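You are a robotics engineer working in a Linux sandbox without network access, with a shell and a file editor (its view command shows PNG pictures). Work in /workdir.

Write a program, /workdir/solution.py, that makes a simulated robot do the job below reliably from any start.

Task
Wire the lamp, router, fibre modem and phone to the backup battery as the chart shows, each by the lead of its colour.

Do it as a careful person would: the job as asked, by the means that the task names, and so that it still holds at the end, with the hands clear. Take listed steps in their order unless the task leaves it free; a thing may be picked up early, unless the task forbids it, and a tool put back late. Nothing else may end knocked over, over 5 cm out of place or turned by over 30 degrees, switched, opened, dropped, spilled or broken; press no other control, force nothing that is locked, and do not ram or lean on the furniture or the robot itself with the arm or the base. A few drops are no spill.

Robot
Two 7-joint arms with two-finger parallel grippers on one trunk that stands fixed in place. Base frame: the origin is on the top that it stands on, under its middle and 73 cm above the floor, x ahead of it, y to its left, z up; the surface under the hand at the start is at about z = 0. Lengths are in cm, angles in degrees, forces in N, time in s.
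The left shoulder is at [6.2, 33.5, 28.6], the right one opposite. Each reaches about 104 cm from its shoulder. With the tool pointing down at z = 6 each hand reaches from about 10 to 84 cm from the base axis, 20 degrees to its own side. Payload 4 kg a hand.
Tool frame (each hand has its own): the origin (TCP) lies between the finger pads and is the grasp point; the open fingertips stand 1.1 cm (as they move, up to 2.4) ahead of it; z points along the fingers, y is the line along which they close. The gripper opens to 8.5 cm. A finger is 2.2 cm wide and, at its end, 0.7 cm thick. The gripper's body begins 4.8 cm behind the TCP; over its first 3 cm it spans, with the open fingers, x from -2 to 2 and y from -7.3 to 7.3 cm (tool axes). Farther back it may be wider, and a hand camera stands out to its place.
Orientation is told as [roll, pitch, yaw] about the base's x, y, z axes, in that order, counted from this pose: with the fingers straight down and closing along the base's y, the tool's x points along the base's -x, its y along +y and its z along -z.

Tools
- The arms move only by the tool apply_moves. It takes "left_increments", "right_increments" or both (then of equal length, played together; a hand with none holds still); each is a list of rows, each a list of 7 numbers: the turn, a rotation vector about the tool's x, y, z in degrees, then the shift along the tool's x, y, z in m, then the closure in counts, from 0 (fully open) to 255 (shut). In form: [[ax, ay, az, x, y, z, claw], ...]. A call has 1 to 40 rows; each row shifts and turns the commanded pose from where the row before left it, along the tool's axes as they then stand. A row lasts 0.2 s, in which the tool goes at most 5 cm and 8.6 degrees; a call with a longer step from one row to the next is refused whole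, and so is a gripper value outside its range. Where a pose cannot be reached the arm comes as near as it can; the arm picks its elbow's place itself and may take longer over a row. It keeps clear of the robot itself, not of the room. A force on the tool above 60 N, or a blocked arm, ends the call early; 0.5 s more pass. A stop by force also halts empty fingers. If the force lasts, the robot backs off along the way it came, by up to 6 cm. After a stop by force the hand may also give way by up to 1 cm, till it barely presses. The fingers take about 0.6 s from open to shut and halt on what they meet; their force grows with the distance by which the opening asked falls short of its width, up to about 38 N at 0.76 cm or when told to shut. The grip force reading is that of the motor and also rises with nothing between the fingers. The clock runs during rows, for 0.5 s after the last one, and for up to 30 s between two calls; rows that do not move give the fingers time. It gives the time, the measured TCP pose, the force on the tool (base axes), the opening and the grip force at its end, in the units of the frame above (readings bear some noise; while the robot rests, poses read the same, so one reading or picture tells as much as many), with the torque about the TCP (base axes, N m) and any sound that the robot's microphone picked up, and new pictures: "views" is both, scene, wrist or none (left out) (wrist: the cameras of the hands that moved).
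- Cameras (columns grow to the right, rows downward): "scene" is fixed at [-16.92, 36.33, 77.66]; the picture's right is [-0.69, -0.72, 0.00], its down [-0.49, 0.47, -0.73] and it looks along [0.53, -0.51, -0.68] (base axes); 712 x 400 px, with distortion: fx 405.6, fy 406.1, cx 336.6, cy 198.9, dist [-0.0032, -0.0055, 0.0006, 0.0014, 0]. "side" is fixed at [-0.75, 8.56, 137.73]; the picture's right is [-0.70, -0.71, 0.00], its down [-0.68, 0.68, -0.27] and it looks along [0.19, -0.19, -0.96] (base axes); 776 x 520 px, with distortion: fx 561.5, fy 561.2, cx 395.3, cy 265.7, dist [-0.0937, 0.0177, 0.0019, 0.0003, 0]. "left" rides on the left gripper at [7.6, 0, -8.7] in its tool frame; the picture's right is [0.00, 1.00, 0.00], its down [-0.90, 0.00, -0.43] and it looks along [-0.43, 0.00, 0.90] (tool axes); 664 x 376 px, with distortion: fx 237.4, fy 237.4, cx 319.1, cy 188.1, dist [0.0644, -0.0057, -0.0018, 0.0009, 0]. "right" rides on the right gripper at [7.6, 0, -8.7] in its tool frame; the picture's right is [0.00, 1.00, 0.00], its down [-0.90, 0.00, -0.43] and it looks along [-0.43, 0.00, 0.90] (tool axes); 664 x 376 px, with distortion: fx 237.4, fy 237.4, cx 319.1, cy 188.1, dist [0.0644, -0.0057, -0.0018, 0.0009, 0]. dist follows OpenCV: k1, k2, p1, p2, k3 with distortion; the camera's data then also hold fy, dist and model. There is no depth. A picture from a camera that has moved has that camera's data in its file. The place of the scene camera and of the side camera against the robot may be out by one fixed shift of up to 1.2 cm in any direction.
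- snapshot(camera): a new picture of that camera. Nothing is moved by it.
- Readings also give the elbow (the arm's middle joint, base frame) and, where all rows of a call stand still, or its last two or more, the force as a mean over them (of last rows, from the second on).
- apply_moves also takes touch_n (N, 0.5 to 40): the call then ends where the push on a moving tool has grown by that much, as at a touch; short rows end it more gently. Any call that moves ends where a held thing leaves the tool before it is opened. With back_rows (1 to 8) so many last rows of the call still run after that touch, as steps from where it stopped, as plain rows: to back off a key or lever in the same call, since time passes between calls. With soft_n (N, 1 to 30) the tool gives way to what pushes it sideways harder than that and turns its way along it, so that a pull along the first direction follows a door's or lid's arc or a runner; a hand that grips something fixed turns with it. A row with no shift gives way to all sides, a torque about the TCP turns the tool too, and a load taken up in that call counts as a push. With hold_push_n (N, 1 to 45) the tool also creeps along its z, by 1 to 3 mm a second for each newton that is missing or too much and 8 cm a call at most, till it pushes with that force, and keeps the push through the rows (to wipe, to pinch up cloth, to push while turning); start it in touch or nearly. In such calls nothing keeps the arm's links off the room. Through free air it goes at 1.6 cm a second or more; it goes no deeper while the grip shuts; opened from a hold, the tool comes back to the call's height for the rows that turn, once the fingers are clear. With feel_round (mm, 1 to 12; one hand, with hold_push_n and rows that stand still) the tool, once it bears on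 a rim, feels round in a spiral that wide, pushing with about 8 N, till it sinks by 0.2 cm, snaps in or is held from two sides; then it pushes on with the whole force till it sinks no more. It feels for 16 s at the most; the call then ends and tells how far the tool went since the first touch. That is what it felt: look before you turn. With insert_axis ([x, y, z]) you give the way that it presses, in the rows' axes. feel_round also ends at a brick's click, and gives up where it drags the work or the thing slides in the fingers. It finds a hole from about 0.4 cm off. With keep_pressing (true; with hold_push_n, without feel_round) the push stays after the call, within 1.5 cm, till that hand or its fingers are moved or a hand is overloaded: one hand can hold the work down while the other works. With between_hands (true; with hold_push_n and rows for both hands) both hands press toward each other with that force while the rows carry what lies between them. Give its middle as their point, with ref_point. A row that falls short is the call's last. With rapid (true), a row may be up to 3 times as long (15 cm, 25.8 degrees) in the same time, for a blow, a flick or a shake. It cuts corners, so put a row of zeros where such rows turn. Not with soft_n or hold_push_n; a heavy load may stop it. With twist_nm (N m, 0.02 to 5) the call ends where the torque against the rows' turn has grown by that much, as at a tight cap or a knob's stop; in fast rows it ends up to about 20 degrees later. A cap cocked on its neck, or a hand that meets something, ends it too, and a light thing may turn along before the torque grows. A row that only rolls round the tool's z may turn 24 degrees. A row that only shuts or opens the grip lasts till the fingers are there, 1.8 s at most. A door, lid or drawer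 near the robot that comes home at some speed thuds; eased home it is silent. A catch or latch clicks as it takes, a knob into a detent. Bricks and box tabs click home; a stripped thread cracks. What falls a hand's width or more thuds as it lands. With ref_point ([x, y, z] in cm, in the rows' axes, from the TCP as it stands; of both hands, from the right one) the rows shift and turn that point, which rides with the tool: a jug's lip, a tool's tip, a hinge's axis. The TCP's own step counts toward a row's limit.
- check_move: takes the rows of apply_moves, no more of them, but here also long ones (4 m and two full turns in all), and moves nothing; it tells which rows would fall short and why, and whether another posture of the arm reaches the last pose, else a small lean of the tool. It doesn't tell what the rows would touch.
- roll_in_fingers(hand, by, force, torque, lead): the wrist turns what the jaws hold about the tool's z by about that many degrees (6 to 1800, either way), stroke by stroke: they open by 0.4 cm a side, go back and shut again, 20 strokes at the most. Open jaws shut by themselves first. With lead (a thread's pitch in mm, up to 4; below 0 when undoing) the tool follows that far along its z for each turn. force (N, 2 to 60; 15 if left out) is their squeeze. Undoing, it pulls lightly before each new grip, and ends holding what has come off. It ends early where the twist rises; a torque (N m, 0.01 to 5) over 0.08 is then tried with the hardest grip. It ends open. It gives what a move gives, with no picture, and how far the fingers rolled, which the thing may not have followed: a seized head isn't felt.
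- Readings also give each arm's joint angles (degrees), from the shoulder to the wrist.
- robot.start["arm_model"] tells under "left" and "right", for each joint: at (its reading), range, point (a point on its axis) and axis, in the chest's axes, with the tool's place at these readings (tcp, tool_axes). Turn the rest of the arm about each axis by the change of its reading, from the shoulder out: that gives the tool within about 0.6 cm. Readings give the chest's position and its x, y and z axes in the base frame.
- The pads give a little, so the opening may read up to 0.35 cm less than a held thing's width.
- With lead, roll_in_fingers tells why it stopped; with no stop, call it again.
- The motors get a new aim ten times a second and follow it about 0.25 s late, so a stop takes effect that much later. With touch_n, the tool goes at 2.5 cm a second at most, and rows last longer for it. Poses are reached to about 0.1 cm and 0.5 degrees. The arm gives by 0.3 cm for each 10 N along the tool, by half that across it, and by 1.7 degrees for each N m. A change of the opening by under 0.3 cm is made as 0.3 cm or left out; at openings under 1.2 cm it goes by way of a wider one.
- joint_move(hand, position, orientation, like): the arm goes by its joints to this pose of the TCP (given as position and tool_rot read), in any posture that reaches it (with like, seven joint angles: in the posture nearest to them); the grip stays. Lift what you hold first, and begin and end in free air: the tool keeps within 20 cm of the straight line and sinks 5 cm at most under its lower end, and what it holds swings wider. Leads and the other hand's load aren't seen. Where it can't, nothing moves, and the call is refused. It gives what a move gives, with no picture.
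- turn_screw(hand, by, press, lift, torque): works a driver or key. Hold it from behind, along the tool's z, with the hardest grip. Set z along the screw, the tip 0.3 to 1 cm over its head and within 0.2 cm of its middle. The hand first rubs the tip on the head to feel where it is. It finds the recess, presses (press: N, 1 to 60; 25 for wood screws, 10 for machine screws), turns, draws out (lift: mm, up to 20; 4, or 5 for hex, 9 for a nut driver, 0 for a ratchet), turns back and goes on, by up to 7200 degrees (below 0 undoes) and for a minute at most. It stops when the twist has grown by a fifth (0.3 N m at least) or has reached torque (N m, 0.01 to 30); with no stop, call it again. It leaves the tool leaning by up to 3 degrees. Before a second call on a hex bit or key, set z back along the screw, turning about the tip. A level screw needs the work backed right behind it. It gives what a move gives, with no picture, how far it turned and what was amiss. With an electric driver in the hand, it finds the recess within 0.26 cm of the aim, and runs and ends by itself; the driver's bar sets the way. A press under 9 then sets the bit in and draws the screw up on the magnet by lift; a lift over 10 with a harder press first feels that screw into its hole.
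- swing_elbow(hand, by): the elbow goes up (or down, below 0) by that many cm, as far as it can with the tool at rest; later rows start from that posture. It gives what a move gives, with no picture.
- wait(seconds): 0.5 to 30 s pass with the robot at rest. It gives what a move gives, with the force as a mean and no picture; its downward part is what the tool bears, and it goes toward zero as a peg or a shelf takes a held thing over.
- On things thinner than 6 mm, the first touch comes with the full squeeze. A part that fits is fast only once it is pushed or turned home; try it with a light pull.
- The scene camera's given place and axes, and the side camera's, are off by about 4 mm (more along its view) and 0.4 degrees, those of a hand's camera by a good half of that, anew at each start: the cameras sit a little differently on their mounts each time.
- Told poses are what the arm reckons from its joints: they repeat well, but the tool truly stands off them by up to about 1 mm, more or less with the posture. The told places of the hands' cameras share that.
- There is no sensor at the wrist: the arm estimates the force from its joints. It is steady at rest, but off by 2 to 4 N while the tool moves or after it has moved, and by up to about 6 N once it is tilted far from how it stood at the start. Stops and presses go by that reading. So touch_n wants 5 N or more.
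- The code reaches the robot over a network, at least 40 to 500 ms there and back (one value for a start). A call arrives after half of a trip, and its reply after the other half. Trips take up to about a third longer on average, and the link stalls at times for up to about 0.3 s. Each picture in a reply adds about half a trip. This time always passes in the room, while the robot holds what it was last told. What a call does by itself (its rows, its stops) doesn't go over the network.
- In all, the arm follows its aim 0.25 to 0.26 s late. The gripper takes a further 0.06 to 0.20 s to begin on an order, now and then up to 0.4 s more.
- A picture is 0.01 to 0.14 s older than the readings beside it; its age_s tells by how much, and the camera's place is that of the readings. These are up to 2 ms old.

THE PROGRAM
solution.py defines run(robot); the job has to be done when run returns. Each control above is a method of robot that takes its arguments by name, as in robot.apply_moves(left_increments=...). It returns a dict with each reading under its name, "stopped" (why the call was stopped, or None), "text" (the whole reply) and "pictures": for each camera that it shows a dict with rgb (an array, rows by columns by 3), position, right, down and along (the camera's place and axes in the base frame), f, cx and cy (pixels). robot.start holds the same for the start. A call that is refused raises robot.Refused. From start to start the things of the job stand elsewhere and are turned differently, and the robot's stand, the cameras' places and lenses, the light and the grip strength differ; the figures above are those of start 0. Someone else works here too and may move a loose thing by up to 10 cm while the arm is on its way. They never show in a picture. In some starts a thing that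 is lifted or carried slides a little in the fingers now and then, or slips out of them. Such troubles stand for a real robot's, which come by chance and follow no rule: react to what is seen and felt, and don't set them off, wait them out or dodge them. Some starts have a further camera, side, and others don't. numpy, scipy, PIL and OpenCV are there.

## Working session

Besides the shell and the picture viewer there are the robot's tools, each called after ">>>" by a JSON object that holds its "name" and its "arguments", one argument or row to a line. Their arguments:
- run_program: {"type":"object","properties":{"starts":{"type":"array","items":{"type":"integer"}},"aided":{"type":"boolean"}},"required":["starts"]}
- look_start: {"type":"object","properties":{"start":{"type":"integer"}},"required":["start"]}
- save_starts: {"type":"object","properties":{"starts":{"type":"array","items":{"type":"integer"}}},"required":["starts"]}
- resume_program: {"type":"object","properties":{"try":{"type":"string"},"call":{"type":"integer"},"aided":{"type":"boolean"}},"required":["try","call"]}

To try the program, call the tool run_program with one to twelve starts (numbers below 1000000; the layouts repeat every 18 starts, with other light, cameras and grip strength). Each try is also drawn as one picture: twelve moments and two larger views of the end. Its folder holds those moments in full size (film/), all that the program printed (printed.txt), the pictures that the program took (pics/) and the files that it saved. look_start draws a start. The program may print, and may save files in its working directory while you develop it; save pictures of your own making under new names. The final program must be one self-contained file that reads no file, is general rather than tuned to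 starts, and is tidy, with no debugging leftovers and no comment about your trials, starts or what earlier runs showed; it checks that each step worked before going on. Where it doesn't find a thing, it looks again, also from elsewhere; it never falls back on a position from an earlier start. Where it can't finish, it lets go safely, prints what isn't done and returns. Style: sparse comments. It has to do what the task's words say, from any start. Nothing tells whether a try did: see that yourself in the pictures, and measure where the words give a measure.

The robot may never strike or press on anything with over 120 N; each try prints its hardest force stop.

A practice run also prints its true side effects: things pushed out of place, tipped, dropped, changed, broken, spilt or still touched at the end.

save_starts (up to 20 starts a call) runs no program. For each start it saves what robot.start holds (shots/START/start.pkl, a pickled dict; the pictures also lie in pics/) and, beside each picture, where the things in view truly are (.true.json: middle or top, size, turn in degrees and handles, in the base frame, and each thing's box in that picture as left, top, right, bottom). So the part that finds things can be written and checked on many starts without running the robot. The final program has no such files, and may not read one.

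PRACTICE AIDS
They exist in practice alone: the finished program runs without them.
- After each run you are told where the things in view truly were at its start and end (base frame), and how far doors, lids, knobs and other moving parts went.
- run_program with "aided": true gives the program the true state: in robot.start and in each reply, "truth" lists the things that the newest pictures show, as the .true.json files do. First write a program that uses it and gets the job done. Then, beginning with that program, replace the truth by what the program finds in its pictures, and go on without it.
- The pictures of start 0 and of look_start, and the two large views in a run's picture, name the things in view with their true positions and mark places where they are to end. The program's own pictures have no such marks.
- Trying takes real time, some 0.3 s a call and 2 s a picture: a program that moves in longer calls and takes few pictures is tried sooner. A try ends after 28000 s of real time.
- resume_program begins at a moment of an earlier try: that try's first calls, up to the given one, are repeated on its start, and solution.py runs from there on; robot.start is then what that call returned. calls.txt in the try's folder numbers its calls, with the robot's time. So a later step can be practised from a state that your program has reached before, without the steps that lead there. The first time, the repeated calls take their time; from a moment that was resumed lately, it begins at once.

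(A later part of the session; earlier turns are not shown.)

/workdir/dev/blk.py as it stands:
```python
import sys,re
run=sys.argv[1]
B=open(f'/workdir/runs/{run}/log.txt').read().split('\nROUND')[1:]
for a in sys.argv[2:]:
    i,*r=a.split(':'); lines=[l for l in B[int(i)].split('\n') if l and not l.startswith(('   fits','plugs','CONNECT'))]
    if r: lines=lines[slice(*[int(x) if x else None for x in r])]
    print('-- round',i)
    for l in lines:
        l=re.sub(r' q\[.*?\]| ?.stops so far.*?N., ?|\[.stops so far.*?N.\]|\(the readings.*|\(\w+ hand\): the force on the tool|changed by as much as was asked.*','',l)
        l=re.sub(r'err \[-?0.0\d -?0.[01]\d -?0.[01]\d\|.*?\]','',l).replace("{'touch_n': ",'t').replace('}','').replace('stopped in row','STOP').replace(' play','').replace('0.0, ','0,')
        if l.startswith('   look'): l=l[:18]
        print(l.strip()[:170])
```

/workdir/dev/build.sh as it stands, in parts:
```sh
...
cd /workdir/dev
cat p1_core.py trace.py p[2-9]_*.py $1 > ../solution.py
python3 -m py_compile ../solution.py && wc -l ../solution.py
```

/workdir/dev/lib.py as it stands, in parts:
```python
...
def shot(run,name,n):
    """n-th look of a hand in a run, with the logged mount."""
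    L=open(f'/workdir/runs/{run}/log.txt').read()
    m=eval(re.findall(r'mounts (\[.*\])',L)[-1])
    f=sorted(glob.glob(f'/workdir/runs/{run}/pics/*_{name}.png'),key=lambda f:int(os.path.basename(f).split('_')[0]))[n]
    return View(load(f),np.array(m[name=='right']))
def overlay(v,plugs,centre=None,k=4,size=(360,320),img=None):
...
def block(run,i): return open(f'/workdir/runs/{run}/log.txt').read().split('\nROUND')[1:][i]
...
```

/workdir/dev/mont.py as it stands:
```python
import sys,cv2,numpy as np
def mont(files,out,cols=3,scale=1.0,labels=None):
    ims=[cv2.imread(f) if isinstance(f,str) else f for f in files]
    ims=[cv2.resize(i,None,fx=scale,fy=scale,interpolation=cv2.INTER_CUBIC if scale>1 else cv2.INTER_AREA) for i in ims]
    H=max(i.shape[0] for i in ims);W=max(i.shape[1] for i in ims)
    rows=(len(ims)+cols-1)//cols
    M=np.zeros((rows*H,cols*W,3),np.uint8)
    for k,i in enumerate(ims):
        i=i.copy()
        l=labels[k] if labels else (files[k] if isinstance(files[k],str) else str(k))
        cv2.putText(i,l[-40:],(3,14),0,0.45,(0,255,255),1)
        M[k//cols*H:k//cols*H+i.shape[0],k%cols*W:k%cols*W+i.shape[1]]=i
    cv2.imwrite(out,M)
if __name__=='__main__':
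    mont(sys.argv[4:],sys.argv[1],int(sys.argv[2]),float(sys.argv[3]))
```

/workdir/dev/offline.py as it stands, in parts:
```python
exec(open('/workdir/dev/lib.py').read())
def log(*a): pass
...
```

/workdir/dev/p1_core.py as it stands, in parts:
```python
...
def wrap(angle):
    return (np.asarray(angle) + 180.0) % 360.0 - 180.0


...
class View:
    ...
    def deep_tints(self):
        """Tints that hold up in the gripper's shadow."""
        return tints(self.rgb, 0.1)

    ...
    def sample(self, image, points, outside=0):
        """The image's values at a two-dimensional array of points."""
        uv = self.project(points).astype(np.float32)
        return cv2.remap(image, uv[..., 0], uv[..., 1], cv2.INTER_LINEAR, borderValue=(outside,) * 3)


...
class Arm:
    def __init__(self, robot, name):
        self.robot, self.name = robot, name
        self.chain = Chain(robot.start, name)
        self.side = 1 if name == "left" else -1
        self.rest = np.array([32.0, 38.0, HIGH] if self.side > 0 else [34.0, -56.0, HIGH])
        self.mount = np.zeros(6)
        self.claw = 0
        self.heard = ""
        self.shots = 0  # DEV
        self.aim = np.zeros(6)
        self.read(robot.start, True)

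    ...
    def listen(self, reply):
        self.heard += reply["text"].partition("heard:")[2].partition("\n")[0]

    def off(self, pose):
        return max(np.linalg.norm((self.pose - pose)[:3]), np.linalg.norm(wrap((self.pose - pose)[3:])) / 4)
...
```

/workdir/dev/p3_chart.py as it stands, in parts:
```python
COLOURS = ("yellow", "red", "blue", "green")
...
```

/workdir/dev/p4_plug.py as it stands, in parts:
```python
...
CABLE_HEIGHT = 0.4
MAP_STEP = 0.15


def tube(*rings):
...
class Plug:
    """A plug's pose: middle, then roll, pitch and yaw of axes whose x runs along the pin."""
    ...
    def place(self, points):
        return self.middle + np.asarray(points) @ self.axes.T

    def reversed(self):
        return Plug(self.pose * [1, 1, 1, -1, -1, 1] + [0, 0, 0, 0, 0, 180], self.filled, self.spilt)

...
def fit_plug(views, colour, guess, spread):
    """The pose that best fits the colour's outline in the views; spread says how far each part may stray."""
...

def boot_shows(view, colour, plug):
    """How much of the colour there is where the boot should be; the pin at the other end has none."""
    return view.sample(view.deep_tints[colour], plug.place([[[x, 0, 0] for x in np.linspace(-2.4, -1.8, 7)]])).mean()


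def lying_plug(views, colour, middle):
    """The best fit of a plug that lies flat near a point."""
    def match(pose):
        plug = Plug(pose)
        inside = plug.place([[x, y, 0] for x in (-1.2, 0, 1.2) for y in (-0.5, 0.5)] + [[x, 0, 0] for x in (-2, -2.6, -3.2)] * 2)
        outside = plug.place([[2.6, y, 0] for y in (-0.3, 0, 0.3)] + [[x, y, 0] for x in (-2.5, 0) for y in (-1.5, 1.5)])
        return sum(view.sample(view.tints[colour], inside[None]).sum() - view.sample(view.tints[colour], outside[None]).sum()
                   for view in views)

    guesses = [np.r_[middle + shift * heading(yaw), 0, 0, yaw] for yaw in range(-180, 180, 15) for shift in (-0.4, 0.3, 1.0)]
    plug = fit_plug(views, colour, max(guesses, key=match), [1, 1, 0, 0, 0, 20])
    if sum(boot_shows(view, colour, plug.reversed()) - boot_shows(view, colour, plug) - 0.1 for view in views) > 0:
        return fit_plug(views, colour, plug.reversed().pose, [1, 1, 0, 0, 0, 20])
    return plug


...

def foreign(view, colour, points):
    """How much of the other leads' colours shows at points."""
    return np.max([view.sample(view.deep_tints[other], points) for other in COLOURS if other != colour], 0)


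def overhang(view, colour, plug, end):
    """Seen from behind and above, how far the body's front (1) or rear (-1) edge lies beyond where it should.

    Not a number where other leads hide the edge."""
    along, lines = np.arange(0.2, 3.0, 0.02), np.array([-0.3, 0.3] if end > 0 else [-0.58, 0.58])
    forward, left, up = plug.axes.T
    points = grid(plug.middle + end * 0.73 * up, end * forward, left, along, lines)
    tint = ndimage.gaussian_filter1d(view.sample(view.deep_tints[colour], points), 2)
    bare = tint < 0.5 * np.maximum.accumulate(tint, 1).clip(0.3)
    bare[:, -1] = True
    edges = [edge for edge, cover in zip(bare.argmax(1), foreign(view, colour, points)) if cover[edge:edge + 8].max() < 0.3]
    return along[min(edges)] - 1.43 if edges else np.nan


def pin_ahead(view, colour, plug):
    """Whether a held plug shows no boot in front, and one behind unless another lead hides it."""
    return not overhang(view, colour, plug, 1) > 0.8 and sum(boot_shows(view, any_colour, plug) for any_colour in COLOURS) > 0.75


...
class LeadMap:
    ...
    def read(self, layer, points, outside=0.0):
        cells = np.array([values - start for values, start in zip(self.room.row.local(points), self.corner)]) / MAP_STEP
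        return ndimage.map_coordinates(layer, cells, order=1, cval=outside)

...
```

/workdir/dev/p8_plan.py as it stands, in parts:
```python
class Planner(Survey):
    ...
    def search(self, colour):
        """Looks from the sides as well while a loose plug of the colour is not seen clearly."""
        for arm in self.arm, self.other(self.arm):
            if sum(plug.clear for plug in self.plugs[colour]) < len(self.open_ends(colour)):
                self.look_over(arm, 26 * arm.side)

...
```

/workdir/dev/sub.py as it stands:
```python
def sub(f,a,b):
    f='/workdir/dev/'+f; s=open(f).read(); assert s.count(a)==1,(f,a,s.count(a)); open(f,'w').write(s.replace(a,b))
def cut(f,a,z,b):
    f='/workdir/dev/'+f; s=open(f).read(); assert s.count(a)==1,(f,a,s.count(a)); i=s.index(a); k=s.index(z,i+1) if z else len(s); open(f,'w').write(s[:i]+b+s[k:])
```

```bash
cd /workdir; ls runs | tail -15; grep -h -B0 "^pushed.*False" runs/01[3-5]_*/log.txt | head -20; grep -l "^pushed.*False" runs/01[3-5]_*/log.txt; cat dev/rep.py; cat dev/lib.py
```

```text
012_start9
013_start0
014_start0
015_start0
015_start13
015_start19
015_start23
015_start26
015_start28
015_start29
015_start30
015_start32
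015_start33
015_start34
015_start35
pushed 28 [-0.15] False
--
pushed 28 [-0.36] False
--
pushed 28 [0.62] False
--
pushed 28 [-0.13] False
--
pushed 40 [-0.12] False
--
pushed 28 [-0.17] False
--
pushed 28 [-0.4] False
--
pushed 28 [-0.08] False
runs/015_start0/log.txt
runs/015_start19/log.txt
runs/015_start23/log.txt
runs/015_start29/log.txt
import sys,re,glob
# compact report of runs: rep.py 008 [starts]
n=lambda x,k=2:','.join(f'{float(v):.{k}f}'.replace('0.','.') for v in re.findall(r'-?\d+\.?\d*(?:e-?\d+)?',x))
brief='-b' in sys.argv
sel=[a for a in sys.argv[2:] if a!='-b']
for f in sorted(glob.glob(f'/workdir/runs/{sys.argv[1]}_start*/log.txt'),key=lambda f:int(re.search(r'start(\d+)',f)[1])):
    s=re.search(r'start(\d+)',f)[1]
    if sel and s not in sel: continue
    L=open(f).read(); print('== start',s,'L',int(s)%18,re.findall(r'SURVEY.*',L),'t',re.findall(r'  t(\d+) ',L)[-1],open(f.replace('log.txt','printed.txt')).read().strip()[-150:])
    for i,b in enumerate(L.split('\nROUND')[1:]):
        o=[f'{i}'];odd=False
        for l in b.split('\n'):
            if m:=re.match(r'CONNECT (\w)',l): o+=[m[1].upper()]
            elif m:=re.match(r'plan (\w+) (\w)\w+ Plug\(\[(.*?)\].*?\) \((.*?)\) (\S+)s socket (\d)',l):
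                p=eval(m[3]); st=eval(m[4]); o[-1]+=m[6]; odd|=m[1]!='direct'
                o+=[m[1],m[2].upper(),f'({p[0]:.0f},{p[1]:.0f},{p[5]:.0f})',f'l{st[0]}'+f'b{st[1]}'*bool(st[1])+'T'*bool(st[2])+'^'*(st[4]>0.3)]+[m[5]+'s']*(float(m[5])>8)
            elif m:=re.search(r'free Plug\(\[(.*?)\]',l): p=eval(m[1]); o+=[f'z{p[2]:.2f} p{p[4]:.0f}']*(p[2]>0.92 or abs(p[4])>5)
            elif m:=re.match(r'gripped \[(.*?)\]',l): o+=['g'+n(m[1]).replace(',1.00','')]
            elif m:=re.match(r'inhand \[(.*?)\]',l): o+=['ih'+n(m[1]).replace(',1.00','')]
            elif m:=re.match(r'touch \[(.*?)\]',l): o+=['T'+n(m[1]).split(',')[0]]
            elif m:=re.match(r'felt (.*)',l): o+=['FELT'+n(m[1])]
            elif m:=re.match(r'pushed (\d+) \[(.*?)\] (\w)',l): o+=[f'P{m[1]}:'+n(m[2])+'*'*(m[3]=='T')]
            elif m:=re.match(r'seated \[(.*?)\] f(\S+)',l): o+=['S'+n(m[1])+('f'+m[2])*(float(m[2])<0.95)]
            elif m:=re.match(r'INSPECT \w+ (\d)',l): o+=['I'+m[1]]
            elif m:=re.match(r'SETBACK (.*)',l): odd=True; o+=['!! '+re.sub(r'stopped in row (\d+) \(.*?\): the force on the tool changed.*',r'SNAG row \1',m[1])[:110]]
            elif m:=re.search(r'heard: ([^\']*)',l):
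                if m[1]!='snap': odd=True; o+=['<'+m[1]+'>']
        if brief: o=[x for x in o if not re.match(r'(g|ih|T|FELT|P28:.*\*|I\d|S-?\.[01]\d$)',x)]
        o=[re.sub(r'stopped in row \d+ \(.*passed its limit at (\d+).*',r'LIMIT \1',x) for x in o]
        if brief and not odd: print(o[1] if len(o)>1 else '',*[x for x in o if re.match(r'[PS]-?[\d.]',x)],end=' ')
        else: print('\n'*brief+' '.join(o))
    print()
import sys,glob,json,time,pickle,os
import numpy as np,cv2
sys.path.insert(0,'/workdir/dev')
from cam import load
from mont import mont
np.set_printoptions(precision=2,suppress=True,linewidth=170)
def log(*a): print('  ',*a)
def trace(*a): pass
for f in sorted(glob.glob('/workdir/dev/p[0-9]_*.py')): exec(compile(open(f).read(),f,'exec'))
def pics(run,name): return [load(f) for f in sorted(glob.glob(f'/workdir/runs/{run}/pics/*_{name}.png'))]
import re
def data(run):
    d=pickle.load(open(f'/workdir/runs/{run}/data.pkl','rb'))
    d['row']=Row(*d['row'])
    d['views']=[View(p,d['mounts'][n]) for n in d['pictures'] for p in d['pictures'][n]]
    d['tviews']=[View(p,d['mounts'][n]) for p,n in zip(d['table'],('left','left','right'))]
    d['cviews']=[View(p,d['mounts']['left']) for p in d['charts']]
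    return d
RUNS=sorted(os.path.basename(os.path.dirname(f)) for f in glob.glob('/workdir/runs/00[56]_*/data.pkl'))
def truth(s):
    th={}
    for f in glob.glob(f'/workdir/shots/{s}/pics/*.true.json'):
        for t in json.load(open(f))['things']:
            if 'plug' in t['name']: th[(t['name'].split()[0],tuple(t['centre']))]=t
    return sorted(th)
def shot(run,name,n):
    """n-th look of a hand in a run, with the logged mount."""
    L=open(f'/workdir/runs/{run}/log.txt').read()
    m=eval(re.findall(r'mounts (\[.*\])',L)[-1])
    f=sorted(glob.glob(f'/workdir/runs/{run}/pics/*_{name}.png'),key=lambda f:int(os.path.basename(f).split('_')[0]))[n]
    return View(load(f),np.array(m[name=='right']))
def overlay(v,plugs,centre=None,k=4,size=(360,320),img=None):
    c=v.project(plugs[0].middle) if centre is None else np.array(centre)
    M=np.array([[k,0,size[0]/2-k*c[0]],[0,k,size[1]/2-k*c[1]]],float)
    im=cv2.warpAffine((v.rgb if img is None else img),M,size,flags=cv2.INTER_CUBIC)[...,::-1].copy()
    for p,col in zip(plugs,[(255,255,255),(255,0,255),(0,0,0)]):
        for part in BODY,BOOT,STUB,tube((1.5,.275),(2.5,0.275)):
            uv=v.project(p.place(part))@M[:,:2].T+M[:,2]
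            cv2.polylines(im,[cv2.convexHull((uv*16).astype(np.int32))],True,col,1,cv2.LINE_AA,4)
    return im
def scans(run,k=0.6,cols=4,sel=None,out='/workdir/view/m.png'):
    """Top-down maps of the first table view after each CONNECT."""
    L=open(f'/workdir/runs/{run}/log.txt').read(); ims=[];labels=[]
    blocks=L.split('\nROUND')[1:]
    P=grid([0,0,0.8],[0,-1,0],[-1,0,0],np.arange(-42,58,0.18),np.arange(-49,-6,0.18))
    for i,b in enumerate(blocks):
        if sel is not None and i not in sel: continue
        l=re.findall(r'look (\w+) (\d+)',b)[:2]
        if len(l)<2: continue
        a,c=[shot(run,n,int(j)) for n,j in l]
        A,C=a.sample(a.rgb,P),c.sample(c.rgb,P)
        m=(a.project(P)[...,1]<205)&(A.sum(2)>0)
        ims.append(np.where(m[...,None],A,C)[...,::-1]); labels.append(f'{i} '+' '.join(re.findall(r'CONNECT (\w+)',b)+re.findall(r'\nplan (\w+ \w)',b)))
    mont(ims,out,cols,k,labels)
def block(run,i): return open(f'/workdir/runs/{run}/log.txt').read().split('\nROUND')[1:][i]
def looks(run,i): return [shot(run,n,int(j)) for n,j in re.findall(r'look (\w+) (\d+)',block(run,i))]
def tintim(v):
    t=v.tints; return np.clip(sum(t[n][...,None]*np.array(col) for n,col in zip(COLOURS,[(255,255,0),(255,60,60),(60,120,255),(0,255,0)])),0,255).astype(np.uint8)
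def crop(v,c=(319,200),k=2,size=(300,360),img=None): return overlay(v,[],c,k,size,img)
```

```bash
cd /workdir; for s in 0 19 23 29; do python3 dev/rep.py 015 $s | grep -E "P(28|40):-?[0-9.]+( |$)" | cut -c1-170; done; grep -B6 "^pushed.*False" runs/015_start{0,19,23}/log.txt | grep -i "snap" | cut -c1-60,170-400 | head
```

```text
11 R5 direct R (32,-10,-88) l11^ g.03,-.03 ih.03,-.03,-.05 T-.73 P28:-.15 S.05 S.13
12 R1 direct R (27,-10,-84) l11 g.01,-.05 ih-.04,.07,.01 T-.74 P28:-.36 S.45 P40:.01* S.09 I7 S-.05 I6 S-.25 I3 S.03 I2 S.05 I1 S.05 I0 S.05 I5 S.17 I4 S.07
2 Y4 direct L (32,-20,32) l8^ z0.83 p9 g-.03,1.55 ih-.00,-.25,.11 T-.95 FELT.22,.23,.43 P28:.62 S-.11 S-1.23f0.00 I4 !! SNAG row 1
18 R1 direct R (26,-14,-105) l11^ g-.03,.03 ih-.03,.07,-.05 T-.78 FELT-.50,-.00,.07 P28:.03* S-.13 I7 S.13 I6 S-.11 I3 S.25 P28:-.13 S.15 P40:-.12 S.09 I2 S-.07 I1 S-.05 
14 R5 direct R (37,11,-4) l11^ z1.14 p-3 g.27 ih-.02,.07 T-.95 FELT-.56,-.01,.46 P28:-.40 S.11 S-.41 I5 S-.31
15 R1 direct R (25,12,-96) l11 g-.03,.09 ih-.02,.31,-.05 T-.75 P28:-.10* S.11 I7 S-.05 I6 S-.23f0.93 I3 S.25 P28:-.08 S.11 I2 S.09 I1 S.09 I0 S.03 I5 S-1.19f0.84 I4 S.15
```

```bash
cd /workdir; python3 dev/blk.py 015_start0 11 | grep -A12 "^inhand" | cut -c1-260; ls runs/015_start0; 
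```

```text
inhand [ 0.03 -0.03 -0.05  1.  ]
t798 r [37.80 8.93 5.83|-0 -11 -0]  F [-0.1 1.3 -0.9] w1.6 t14
t800 r [39.40 8.91 5.82|-0 -11 -0] err [-0.81 0.07 0.02|-0.2 0.5 0.6] F [0.4 1.9 0.6] w1.6 t6 ["STOP 8
touch [-0.73  0.07 -0.01]
t803 r [41.35 8.91 5.82|-0 -11 -0] err [-2.18 0.09 0.02|-0.4 0.4 0.2] F [2.3 3.4 -2.7] w1.6 t28 ["STOP 10
pushed 28 [-0.15] False
look right 65 [
seated [0.05] f0.98
t804 r [39.06 8.91 5.82|-0 -11 -0]  F [0.1 1.2 -1.3] w2.81
t807 r [35.00 8.92 11.27|-0 -11 -0] err [-0.11 0.02 -0.02|-0.1 0.1 0.2] F [-0.1 0.7 -1.7] w2.81 t14
look right 66 [
seated [0.13] f1.00
calls.txt
film
film.png
log.txt
pics
printed.txt
solution.py
```

```bash
cd /workdir; python3 - <<'E'
exec(open('/workdir/dev/lib.py').read())
b=block('015_start0',11)
i=b.index('inhand')
for l in b[i:].split('\n')[:6]: print(l[-330:])
b=block('015_start0',12)
i=b.index('inhand')
for l in b[i:].split('\n')[:9]: print(l[-330:])
E
```

```text
inhand [ 0.03 -0.03 -0.05  1.  ]
   t798 r play [37.80 8.93 5.83|-0 -11 -0] err [0.02 0.08 0.04|-0.2 0.2 -0.3] F [-0.1 1.3 -0.9] w1.6 q[31 53 -47 94 59 56 77] {'touch_n': 14} 
   t800 r play [39.40 8.91 5.82|-0 -11 -0] err [-0.81 0.07 0.02|-0.2 0.5 0.6] F [0.4 1.9 0.6] w1.6 q[30 54 -48 93 59 57 79] {'touch_n': 6} ["stopped in row 8 (right hand): the force on the tool changed by as much as was asked; the commanded pose now lies on the row's line, as far along as the tool got"]
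touch [-0.73  0.07 -0.01]
   t803 r play [41.35 8.91 5.82|-0 -11 -0] err [-2.18 0.09 0.02|-0.4 0.4 0.2] F [2.3 3.4 -2.7] w1.6 q[30 54 -47 92 58 57 80] {'touch_n': 28} ["stopped in row 10 (right hand): the force on the tool changed by as much as was asked; the commanded pose now lies on the row's line, as far along as the tool got"]
pushed 28 [-0.15] False
inhand [-0.04  0.07  0.01  1.  ]
   t843 r play [37.90 -10.00 5.40|-0 -11 -0] err [-0.02 -0.04 0.05|0.0 0.2 -0.1] F [0.5 0.5 -0.1] w1.6 q[8 42 -48 123 70 41 73] {'touch_n': 14} 
   t846 r play [39.50 -9.99 5.38|-0 -11 -0] err [-0.83 -0.01 -0.05|0.0 0.4 0.1] F [0.2 1.3 -0.1] w1.6 q[7 43 -48 122 70 41 75] {'touch_n': 6} ["stopped in row 9 (right hand): the force on the tool changed by as much as was asked; the commanded pose now lies on the row's line, as far along as the tool got"]
touch [-0.74  0.01 -0.09]
   t848 r play [41.53 -9.99 5.38|-0 -11 -0] err [-2.48 -0.03 -0.03|-0.3 0.6 0.7] F [-0.1 2.5 0.3] w1.6 q[7 43 -48 121 69 42 77] {'touch_n': 28} ["stopped in row 8 (right hand): the force on the tool changed by as much as was asked; the commanded pose now lies on the row's line, as far along as the tool got"]
pushed 28 [-0.36] False
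   look right 74 [ 38.83  -9.99   5.38  -0.1  -11.2   -0.2 ]
seated [0.45] f0.98
   t851 r play [42.76 -9.99 5.38|-0 -11 -0] err [-3.28 0.00 0.06|-0.4 2.3 0.6] F [0.5 -0.6 -0.6] w1.6 q[5 44 -49 119 66 43 81] {'touch_n': 40} ['heard: snap', "stopped in row 12 (right hand): the force on the tool changed by as much as was asked; the commanded pose now lies on the row's line, as far along as the tool got"]
```

```bash
cd /workdir; cat dev/sub.py dev/offline.py dev/t_resume.py; cp -r dev dev_015; python3 - <<'E'
exec(open('/workdir/dev/sub.py').read())
import os; os.chdir('/workdir/dev')
E
```

```text
def sub(f,a,b):
    f='/workdir/dev/'+f; s=open(f).read(); assert s.count(a)==1,(f,a,s.count(a)); open(f,'w').write(s.replace(a,b))
def cut(f,a,z,b):
    f='/workdir/dev/'+f; s=open(f).read(); assert s.count(a)==1,(f,a,s.count(a)); i=s.index(a); k=s.index(z,i+1) if z else len(s); open(f,'w').write(s[:i]+b+s[k:])
exec(open('/workdir/dev/lib.py').read())
def log(*a): pass
class Fake:
    class Refused(Exception): pass
    def __init__(s,n): s.start=pickle.load(open(f'/workdir/shots/{n}/start.pkl','rb'))
WIRING={'yellow':(3,4),'red':(1,5),'blue':(0,6),'green':(2,7)}
def job_for(n,sockets,table,seated=()):
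    j=Job(Fake(n%18)); sockets=np.array(sockets); j.room=Room(Row(sockets[:4].mean(0),0.0),sockets,j.arms); j.wiring=WIRING; j.table=table; j.room.seated=set(seated)
    j.plugs={c:find_plugs(j.table,c,j.room)[:len(j.open_ends(c))] for c in COLOURS if j.open_ends(c)}; j.map=LeadMap(j.table,j.room); return j
def job_at(run,i,seated=()):
    L=open(f'/workdir/runs/{run}/log.txt').read()
    return job_for(int(run.split('start')[1]),eval(re.findall(r'sockets (\[.*\]) yaw',L)[-1]),looks(run,i)[:2],seated)
def show(j,c,stuck=0):
    t=time.time()
    try:
        p=j.plan(c,stuck)
        if p is None: return 'none'
        return f'{p.colour[0]}{p.socket} {p.kind} at{p.plug.middle[:2].round()} to{p.route[-1][:3].round()} {p.arm.name[0]} d{j.before(p.plug):.1f} y{p.plug.yaw:.0f} l{p.style.lean}b{p.style.bank}{"^"*(p.style.floor>0.3)} {time.time()-t:.1f}s'
    except Setback as e: return str(e)


def _survey(self):
    sockets = np.array([[41.48, -5.04, 3.5], [41.48, -10.04, 3.5], [41.47, -15.04, 3.5], [41.46, -20.04, 3.5], [41.46, 24.47, 3.5], [41.47, 8.96, 3.5], [41.42, -33.53, 3.5], [41.39, -48.51, 3.5]])
    self.room = Room(Row(sockets[:4].mean(0), -0.059193502483736574), sockets, self.arms)
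    self.left.mount, self.right.mount = np.array([[-0.04, 0.19, 0.26, 0.09, 0.0, -0.19], [0.09, 0.1, 0.13, 0.07, 0.2, 0.03]])
    self.room.seated = set(map(int, "013567".strip("-")))
    self.arm = self.right
    for arm in self.arms:
        arm.claw = claw_for(arm.width)
    log('mounts [[-0.04, 0.19, 0.26, 0.09, 0.0, -0.19], [0.09, 0.1, 0.13, 0.07, 0.2, 0.03]]'); log('sockets [[41.48, -5.04, 3.5], [41.48, -10.04, 3.5], [41.47, -15.04, 3.5], [41.46, -20.04, 3.5], [41.46, 24.47, 3.5], [41.47, 8.96, 3.5], [41.42, -33.53, 3.5], [41.39, -48.51, 3.5]] yaw -0.059193502483736574')
    return {'yellow':(3,4),'red':(1,5),'blue':(0,6),'green':(2,7)}
Job.survey = _survey
_run = run
def run(robot):
    for k, v in {'arm_model': {'left': {'at': [18.19, 36.33, -23.53, 58.25, 13.69, 87.8, 141.95], 'range': [[-175.0, 175.0], [-126.0, 126.0], [-175.0, 175.0], [2.0, 145.0], [-175.0, 175.0], [-117.0, 117.0], [-175.0, 175.0]], 'point': [[6.0, 33.0, -12.83], [6.17, 33.51, 0.0], [18.21, 30.23, 16.95], [29.67, 25.84, 34.05], [45.7, 12.52, 33.41], [54.03, 5.98, 33.0], [54.02, 5.96, 16.26]], 'axis': [[0.0, 0.0, -1.0], [0.3121, 0.95, 0.0], [0.5629, -0.1849, 0.8056], [0.5917, 0.7707, -0.2365], [0.787, -0.6158, -0.0381], [0.6162, 0.7876, 0.0], [0.0002, -0.0002, -1.0]], 'slides': [False, False, False, False, False, False, False], 'tcp': [54.02, 5.96, 2.05], 'tool_axes': [[-1.0, 0.0, -0.0002], [0.0, 1.0, -0.0002], [0.0002, -0.0002, -1.0]]}, 'right': {'at': [18.05, 19.93, 57.49, 76.58, -16.73, 92.28, -142.87], 'range': [[-175.0, 175.0], [-126.0, 126.0], [-175.0, 175.0], [2.0, 145.0], [-175.0, 175.0], [-117.0, 117.0], [-175.0, 175.0]], 'point': [[6.0, -33.0, -12.83], [6.17, -33.51, 0.0], [13.18, -31.9, 19.78], [20.37, -29.19, 39.38], [37.35, -41.28, 40.03], [45.8, -47.66, 40.45], [45.82, -47.64, 23.7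]], 'axis': [[0.0, 0.0, 1.0], [-0.3098, 0.9508, 0.0], [-0.3241, -0.1056, -0.9401], [0.5873, 0.7566, -0.2875], [-0.7966, 0.6032, -0.04], [0.6037, 0.7972, 0.0002], [-0.0003, 0.0, 1.0]], 'slides': [False, False, False, False, False, False, False], 'tcp': [45.82, -47.64, 9.5], 'tool_axes': [[-1.0, 0.0001, -0.0003], [0.0001, 1.0, 0.0], [0.0003, 0.0, -1.0]]}}, 'chest axes': [[1.0, 0.0, 0.0], [0.0, 1.0, 0.0], [0.0, 0.0, 1.0]], 'chest position': [0.0, -0.0, 28.59]}.items():
        robot.start.setdefault(k, v)
    _run(robot)
def _work(self):
    self.wiring = self.survey()
    arm = self.right
    mid = np.array([28, -13, 15, 0, 0, 0.])
    arm.move(mid, touch_n=20); arm.jaws(OPEN); arm.look()
    for side in 1, -1:
        arm.move(mid + [0, 16 * side, 0, 0, 0, 0], touch_n=14); arm.look()
        arm.move(arm.aim + [0, 0, 8, 0, 0, 0], touch_n=14); arm.look()
        arm.move(mid, touch_n=20)
    arm.move(raised(mid, 30), touch_n=14); arm.look()
Job.work = _work
Arm.park = Job.recover = lambda self: None
```

```bash
cd /workdir; python3 - <<'E'
exec(open('/workdir/dev/sub.py').read())
sub('p1_core.py','''        self.heard = ""
''','''        self.heard = set()
''')
sub('p1_core.py','''        self.heard += reply["text"].partition("heard:")[2].partition("\\n")[0]
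''','''        sounds = reply["text"].partition("heard:")[2].partition("\\n")[0]
        self.heard |= {sound for sound in ("snap", "pop") if sound in sounds}
''')
# plug direction
cut('p4_plug.py','def boot_shows(','def lying_plug(','''def foreign(view, colour, points):
    """How much of the other leads' colours shows at points."""
    return np.max([view.sample(view.deep_tints[other], points) for other in COLOURS if other != colour], 0)


def boot_shows(view, colour, plug, doubt):
    """How much of the colour there is where the boot should be; what other leads hide counts by the doubt."""
    points = plug.place([[[x, 0, 0] for x in np.linspace(-2.4, -1.8, 7)]])
    return np.maximum(view.sample(view.deep_tints[colour], points), doubt * foreign(view, colour, points)).mean()


def backwards(views, colour, plug):
    """How much more a plug's front looks like a boot than its rear."""
    return np.mean([boot_shows(view, colour, plug.reversed(), 0.6) - boot_shows(view, colour, plug, 0.6) for view in views])


''')
s=open('/workdir/dev/p4_plug.py').read()
i=s.rindex('def foreign('); k=s.index('def overhang(')
open('/workdir/dev/p4_plug.py','w').write(s[:i]+s[k:])
sub('p4_plug.py','''    plug = fit_plug(views, colour, max(guesses, key=match), [1, 1, 0, 0, 0, 20])
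    if sum(boot_shows(view, colour, plug.reversed()) - boot_shows(view, colour, plug) - 0.1 for view in views) > 0:
        return fit_plug(views, colour, plug.reversed().pose, [1, 1, 0, 0, 0, 20])
    return plug
''','''    plug = fit_plug(views, colour, max(guesses, key=match), LYING)
    return fit_plug(views, colour, plug.reversed().pose, LYING) if backwards(views, colour, plug) > 0.1 else plug
''')
sub('p4_plug.py','''MAP_STEP = 0.15
''','''MAP_STEP = 0.15
LYING = [1, 1, 0, 0, 0, 20]  # how far the pose of a plug that lies flat may stray in a fit
''')
sub('p4_plug.py','sum(boot_shows(view, any_colour, plug) for any_colour in COLOURS) > 0.75','boot_shows(view, colour, plug, 1.0) > 0.7')
E
cat > /tmp/t1.py <<'E'
exec(open('/workdir/dev/lib.py').read())
def log(*a): pass
from multiprocessing import Pool
def job(a):
    run,i,b=a
    m=re.search(r'\nplan (direct|move) (\w+) Plug\((\[.*?\])',b)
    if not m: return
    h=re.search(r'\nhigh Plug\((\[.*?\]) f(\S+) s(\S+)\)',b)
    if not h: return
    colour=re.findall(r'CONNECT (\w+)',b)[-1]
    n,j=re.findall(r'look (\w+) (\d+)',b[:h.start()])[-1]
    v=shot(run,n,int(j)); P=Plug(eval(m[3])); old=Plug(eval(h[1]),float(h[2]),float(h[3]))
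    new=fit_plug([v],colour,P.pose,LYING)
    bw=backwards([v],colour,new)
    def ok(p): return p.filled-p.spilt>=0.4 and np.linalg.norm(p.middle-P.middle)<=1.2 and abs(wrap(p.yaw-P.yaw))<=25
    g=re.search(r'SETBACK (.*)',b)
    d=np.linalg.norm(new.middle-old.middle); dy=wrap(new.yaw-old.yaw)
    if d>0.15 or abs(dy)>5 or ok(new)!=ok(old) or bw>-0.2:
        return f'{run} {i} {m[1]} {colour[0]} d{d:.2f} dy{dy:.0f} old {old.filled-old.spilt:.2f} {int(ok(old))} new {new.filled-new.spilt:.2f} {int(ok(new))} bw{bw:.2f} {g[1][:40] if g else ""}'
    return ''
A=[]
for f in sorted(glob.glob('/workdir/runs/01[25]_*/log.txt')):
    run=f.split('/')[-2]
    A+=[(run,i,b) for i,b in enumerate(open(f).read().split('\nROUND')[1:])]
with Pool(8) as p: R=[r for r in p.map(job,A) if r is not None]
print(len(R)); print('\n'.join(r for r in R if r))
E
nproc; OMP_NUM_THREADS=1 python3 /tmp/t1.py
```

```text
2
249
012_start1 9 direct b d0.01 dy179 old 0.93 0 new 0.95 1 bw-0.27 the blue plug is not where it was
012_start4 5 direct r d0.01 dy-0 old 0.93 1 new 0.93 1 bw-0.16 
012_start9 9 direct b d0.73 dy-176 old 0.86 0 new 0.89 1 bw-0.26 the blue plug is not where it was
012_start9 10 direct b d0.65 dy-176 old 0.87 0 new 0.89 1 bw-0.29 the blue plug is not where it was
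012_start9 11 move b d0.94 dy-176 old 0.85 0 new 0.88 1 bw-0.67 
015_start0 2 direct y d0.01 dy2 old 0.86 1 new 0.85 1 bw0.00 stopped in row 1 (left hand): the force 
015_start0 4 direct g d0.00 dy-0 old 0.83 1 new 0.83 1 bw0.05 the green plug slid in the fingers
015_start13 10 direct g d0.10 dy178 old 0.95 0 new 0.96 1 bw-0.01 the green plug is not where it was
015_start13 11 direct g d0.07 dy178 old 0.96 0 new 0.97 1 bw-0.04 the green plug is not where it was
015_start13 15 direct r d0.00 dy-179 old 0.93 0 new 0.93 1 bw-0.35 the red plug is not where it was
015_start13 16 direct r d0.02 dy-178 old 0.93 0 new 0.93 1 bw-0.35 the red plug is not where it was
015_start13 17 move r d0.03 dy-179 old 0.95 0 new 0.96 1 bw-0.29 
015_start13 21 direct g d0.09 dy-180 old 0.98 0 new 0.99 1 bw-0.23 the green plug is not where it was
015_start13 22 direct g d0.03 dy179 old 0.97 0 new 0.97 1 bw-0.09 the green plug is not where it was
015_start13 23 move g d0.07 dy180 old 0.96 0 new 0.99 1 bw-0.39 
015_start19 6 move b d0.67 dy-174 old 0.69 0 new 0.59 1 bw-0.58 
015_start19 7 direct b d0.04 dy-180 old 0.91 0 new 0.94 1 bw-0.17 the blue plug is not where it was
015_start19 8 direct b d0.04 dy-180 old 0.92 0 new 0.94 1 bw-0.22 the blue plug is not where it was
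015_start23 3 move g d0.00 dy0 old 0.99 1 new 0.99 1 bw-0.09 
015_start23 5 move g d0.21 dy177 old 0.92 0 new 0.96 1 bw-0.12 the fingers did not close on the green l
015_start23 6 move g d0.01 dy0 old 0.98 1 new 0.98 1 bw-0.05 the fingers did not close on the green l
015_start26 3 move g d1.09 dy49 old 0.51 0 new 0.83 1 bw-1.00 the green plug is not where it was
015_start26 4 move g d1.05 dy46 old 0.50 0 new 0.85 1 bw-1.00 the green plug is not where it was
015_start26 5 move g d1.12 dy50 old 0.50 0 new 0.84 1 bw-1.00 the green plug is not where it was
015_start29 3 direct g d0.18 dy-178 old 0.98 0 new 0.98 1 bw-0.28 the green plug is not where it was
015_start29 10 direct r d0.03 dy180 old 0.87 0 new 0.93 1 bw-0.22 the red plug is not where it was
015_start29 11 direct r d0.03 dy180 old 0.88 0 new 0.93 1 bw-0.22 the red plug is not where it was
015_start29 12 move r d0.02 dy179 old 0.97 0 new 0.98 1 bw-0.30 
015_start34 4 move g d0.01 dy0 old 0.98 1 new 0.98 1 bw-0.01 
015_start35 11 direct b d0.23 dy166 old 0.73 0 new 0.67 1 bw-0.33 the blue plug is not where it was
015_start35 12 direct b d0.22 dy166 old 0.73 0 new 0.65 1 bw-0.37 the blue plug is not where it was
015_start35 13 move b d0.01 dy1 old 0.78 1 new 0.79 1 bw0.33 
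015_start35 14 direct b d0.04 dy-177 old 0.80 0 new 0.82 1 bw-0.31 the blue plug is not where it was
```

```bash
cd /workdir; cat > /tmp/t2.py <<'E'
exec(open('/workdir/dev/lib.py').read())
def log(*a): pass
ims=[];lab=[]
for run,i in [('015_start13',10),('015_start13',15),('015_start13',21),('015_start19',7),('015_start29',3),('015_start29',10),('015_start35',11),('015_start35',13),('015_start35',14),('015_start0',4),('012_start9',9),('015_start26',3)]:
    b=block(run,i)
    m=re.search(r'\nplan (direct|move) (\w+) Plug\((\[.*?\])',b)
    h=re.search(r'\nhigh Plug\((\[.*?\]) f(\S+) s(\S+)\)',b)
    colour=re.findall(r'CONNECT (\w+)',b)[-1]
    n,j=re.findall(r'look (\w+) (\d+)',b[:h.start()])[-1]
    v=shot(run,n,int(j)); P=Plug(eval(m[3]))
    new=fit_plug([v],colour,P.pose,LYING)
    ims.append(overlay(v,[new],k=2.4,size=(250,260))); lab.append(f'{run[4:]} {i} {backwards([v],colour,new):.2f}')
mont(ims,'/workdir/view/m.png',4,1,lab)
E
python3 /tmp/t2.py
```

```text
(no output)
```

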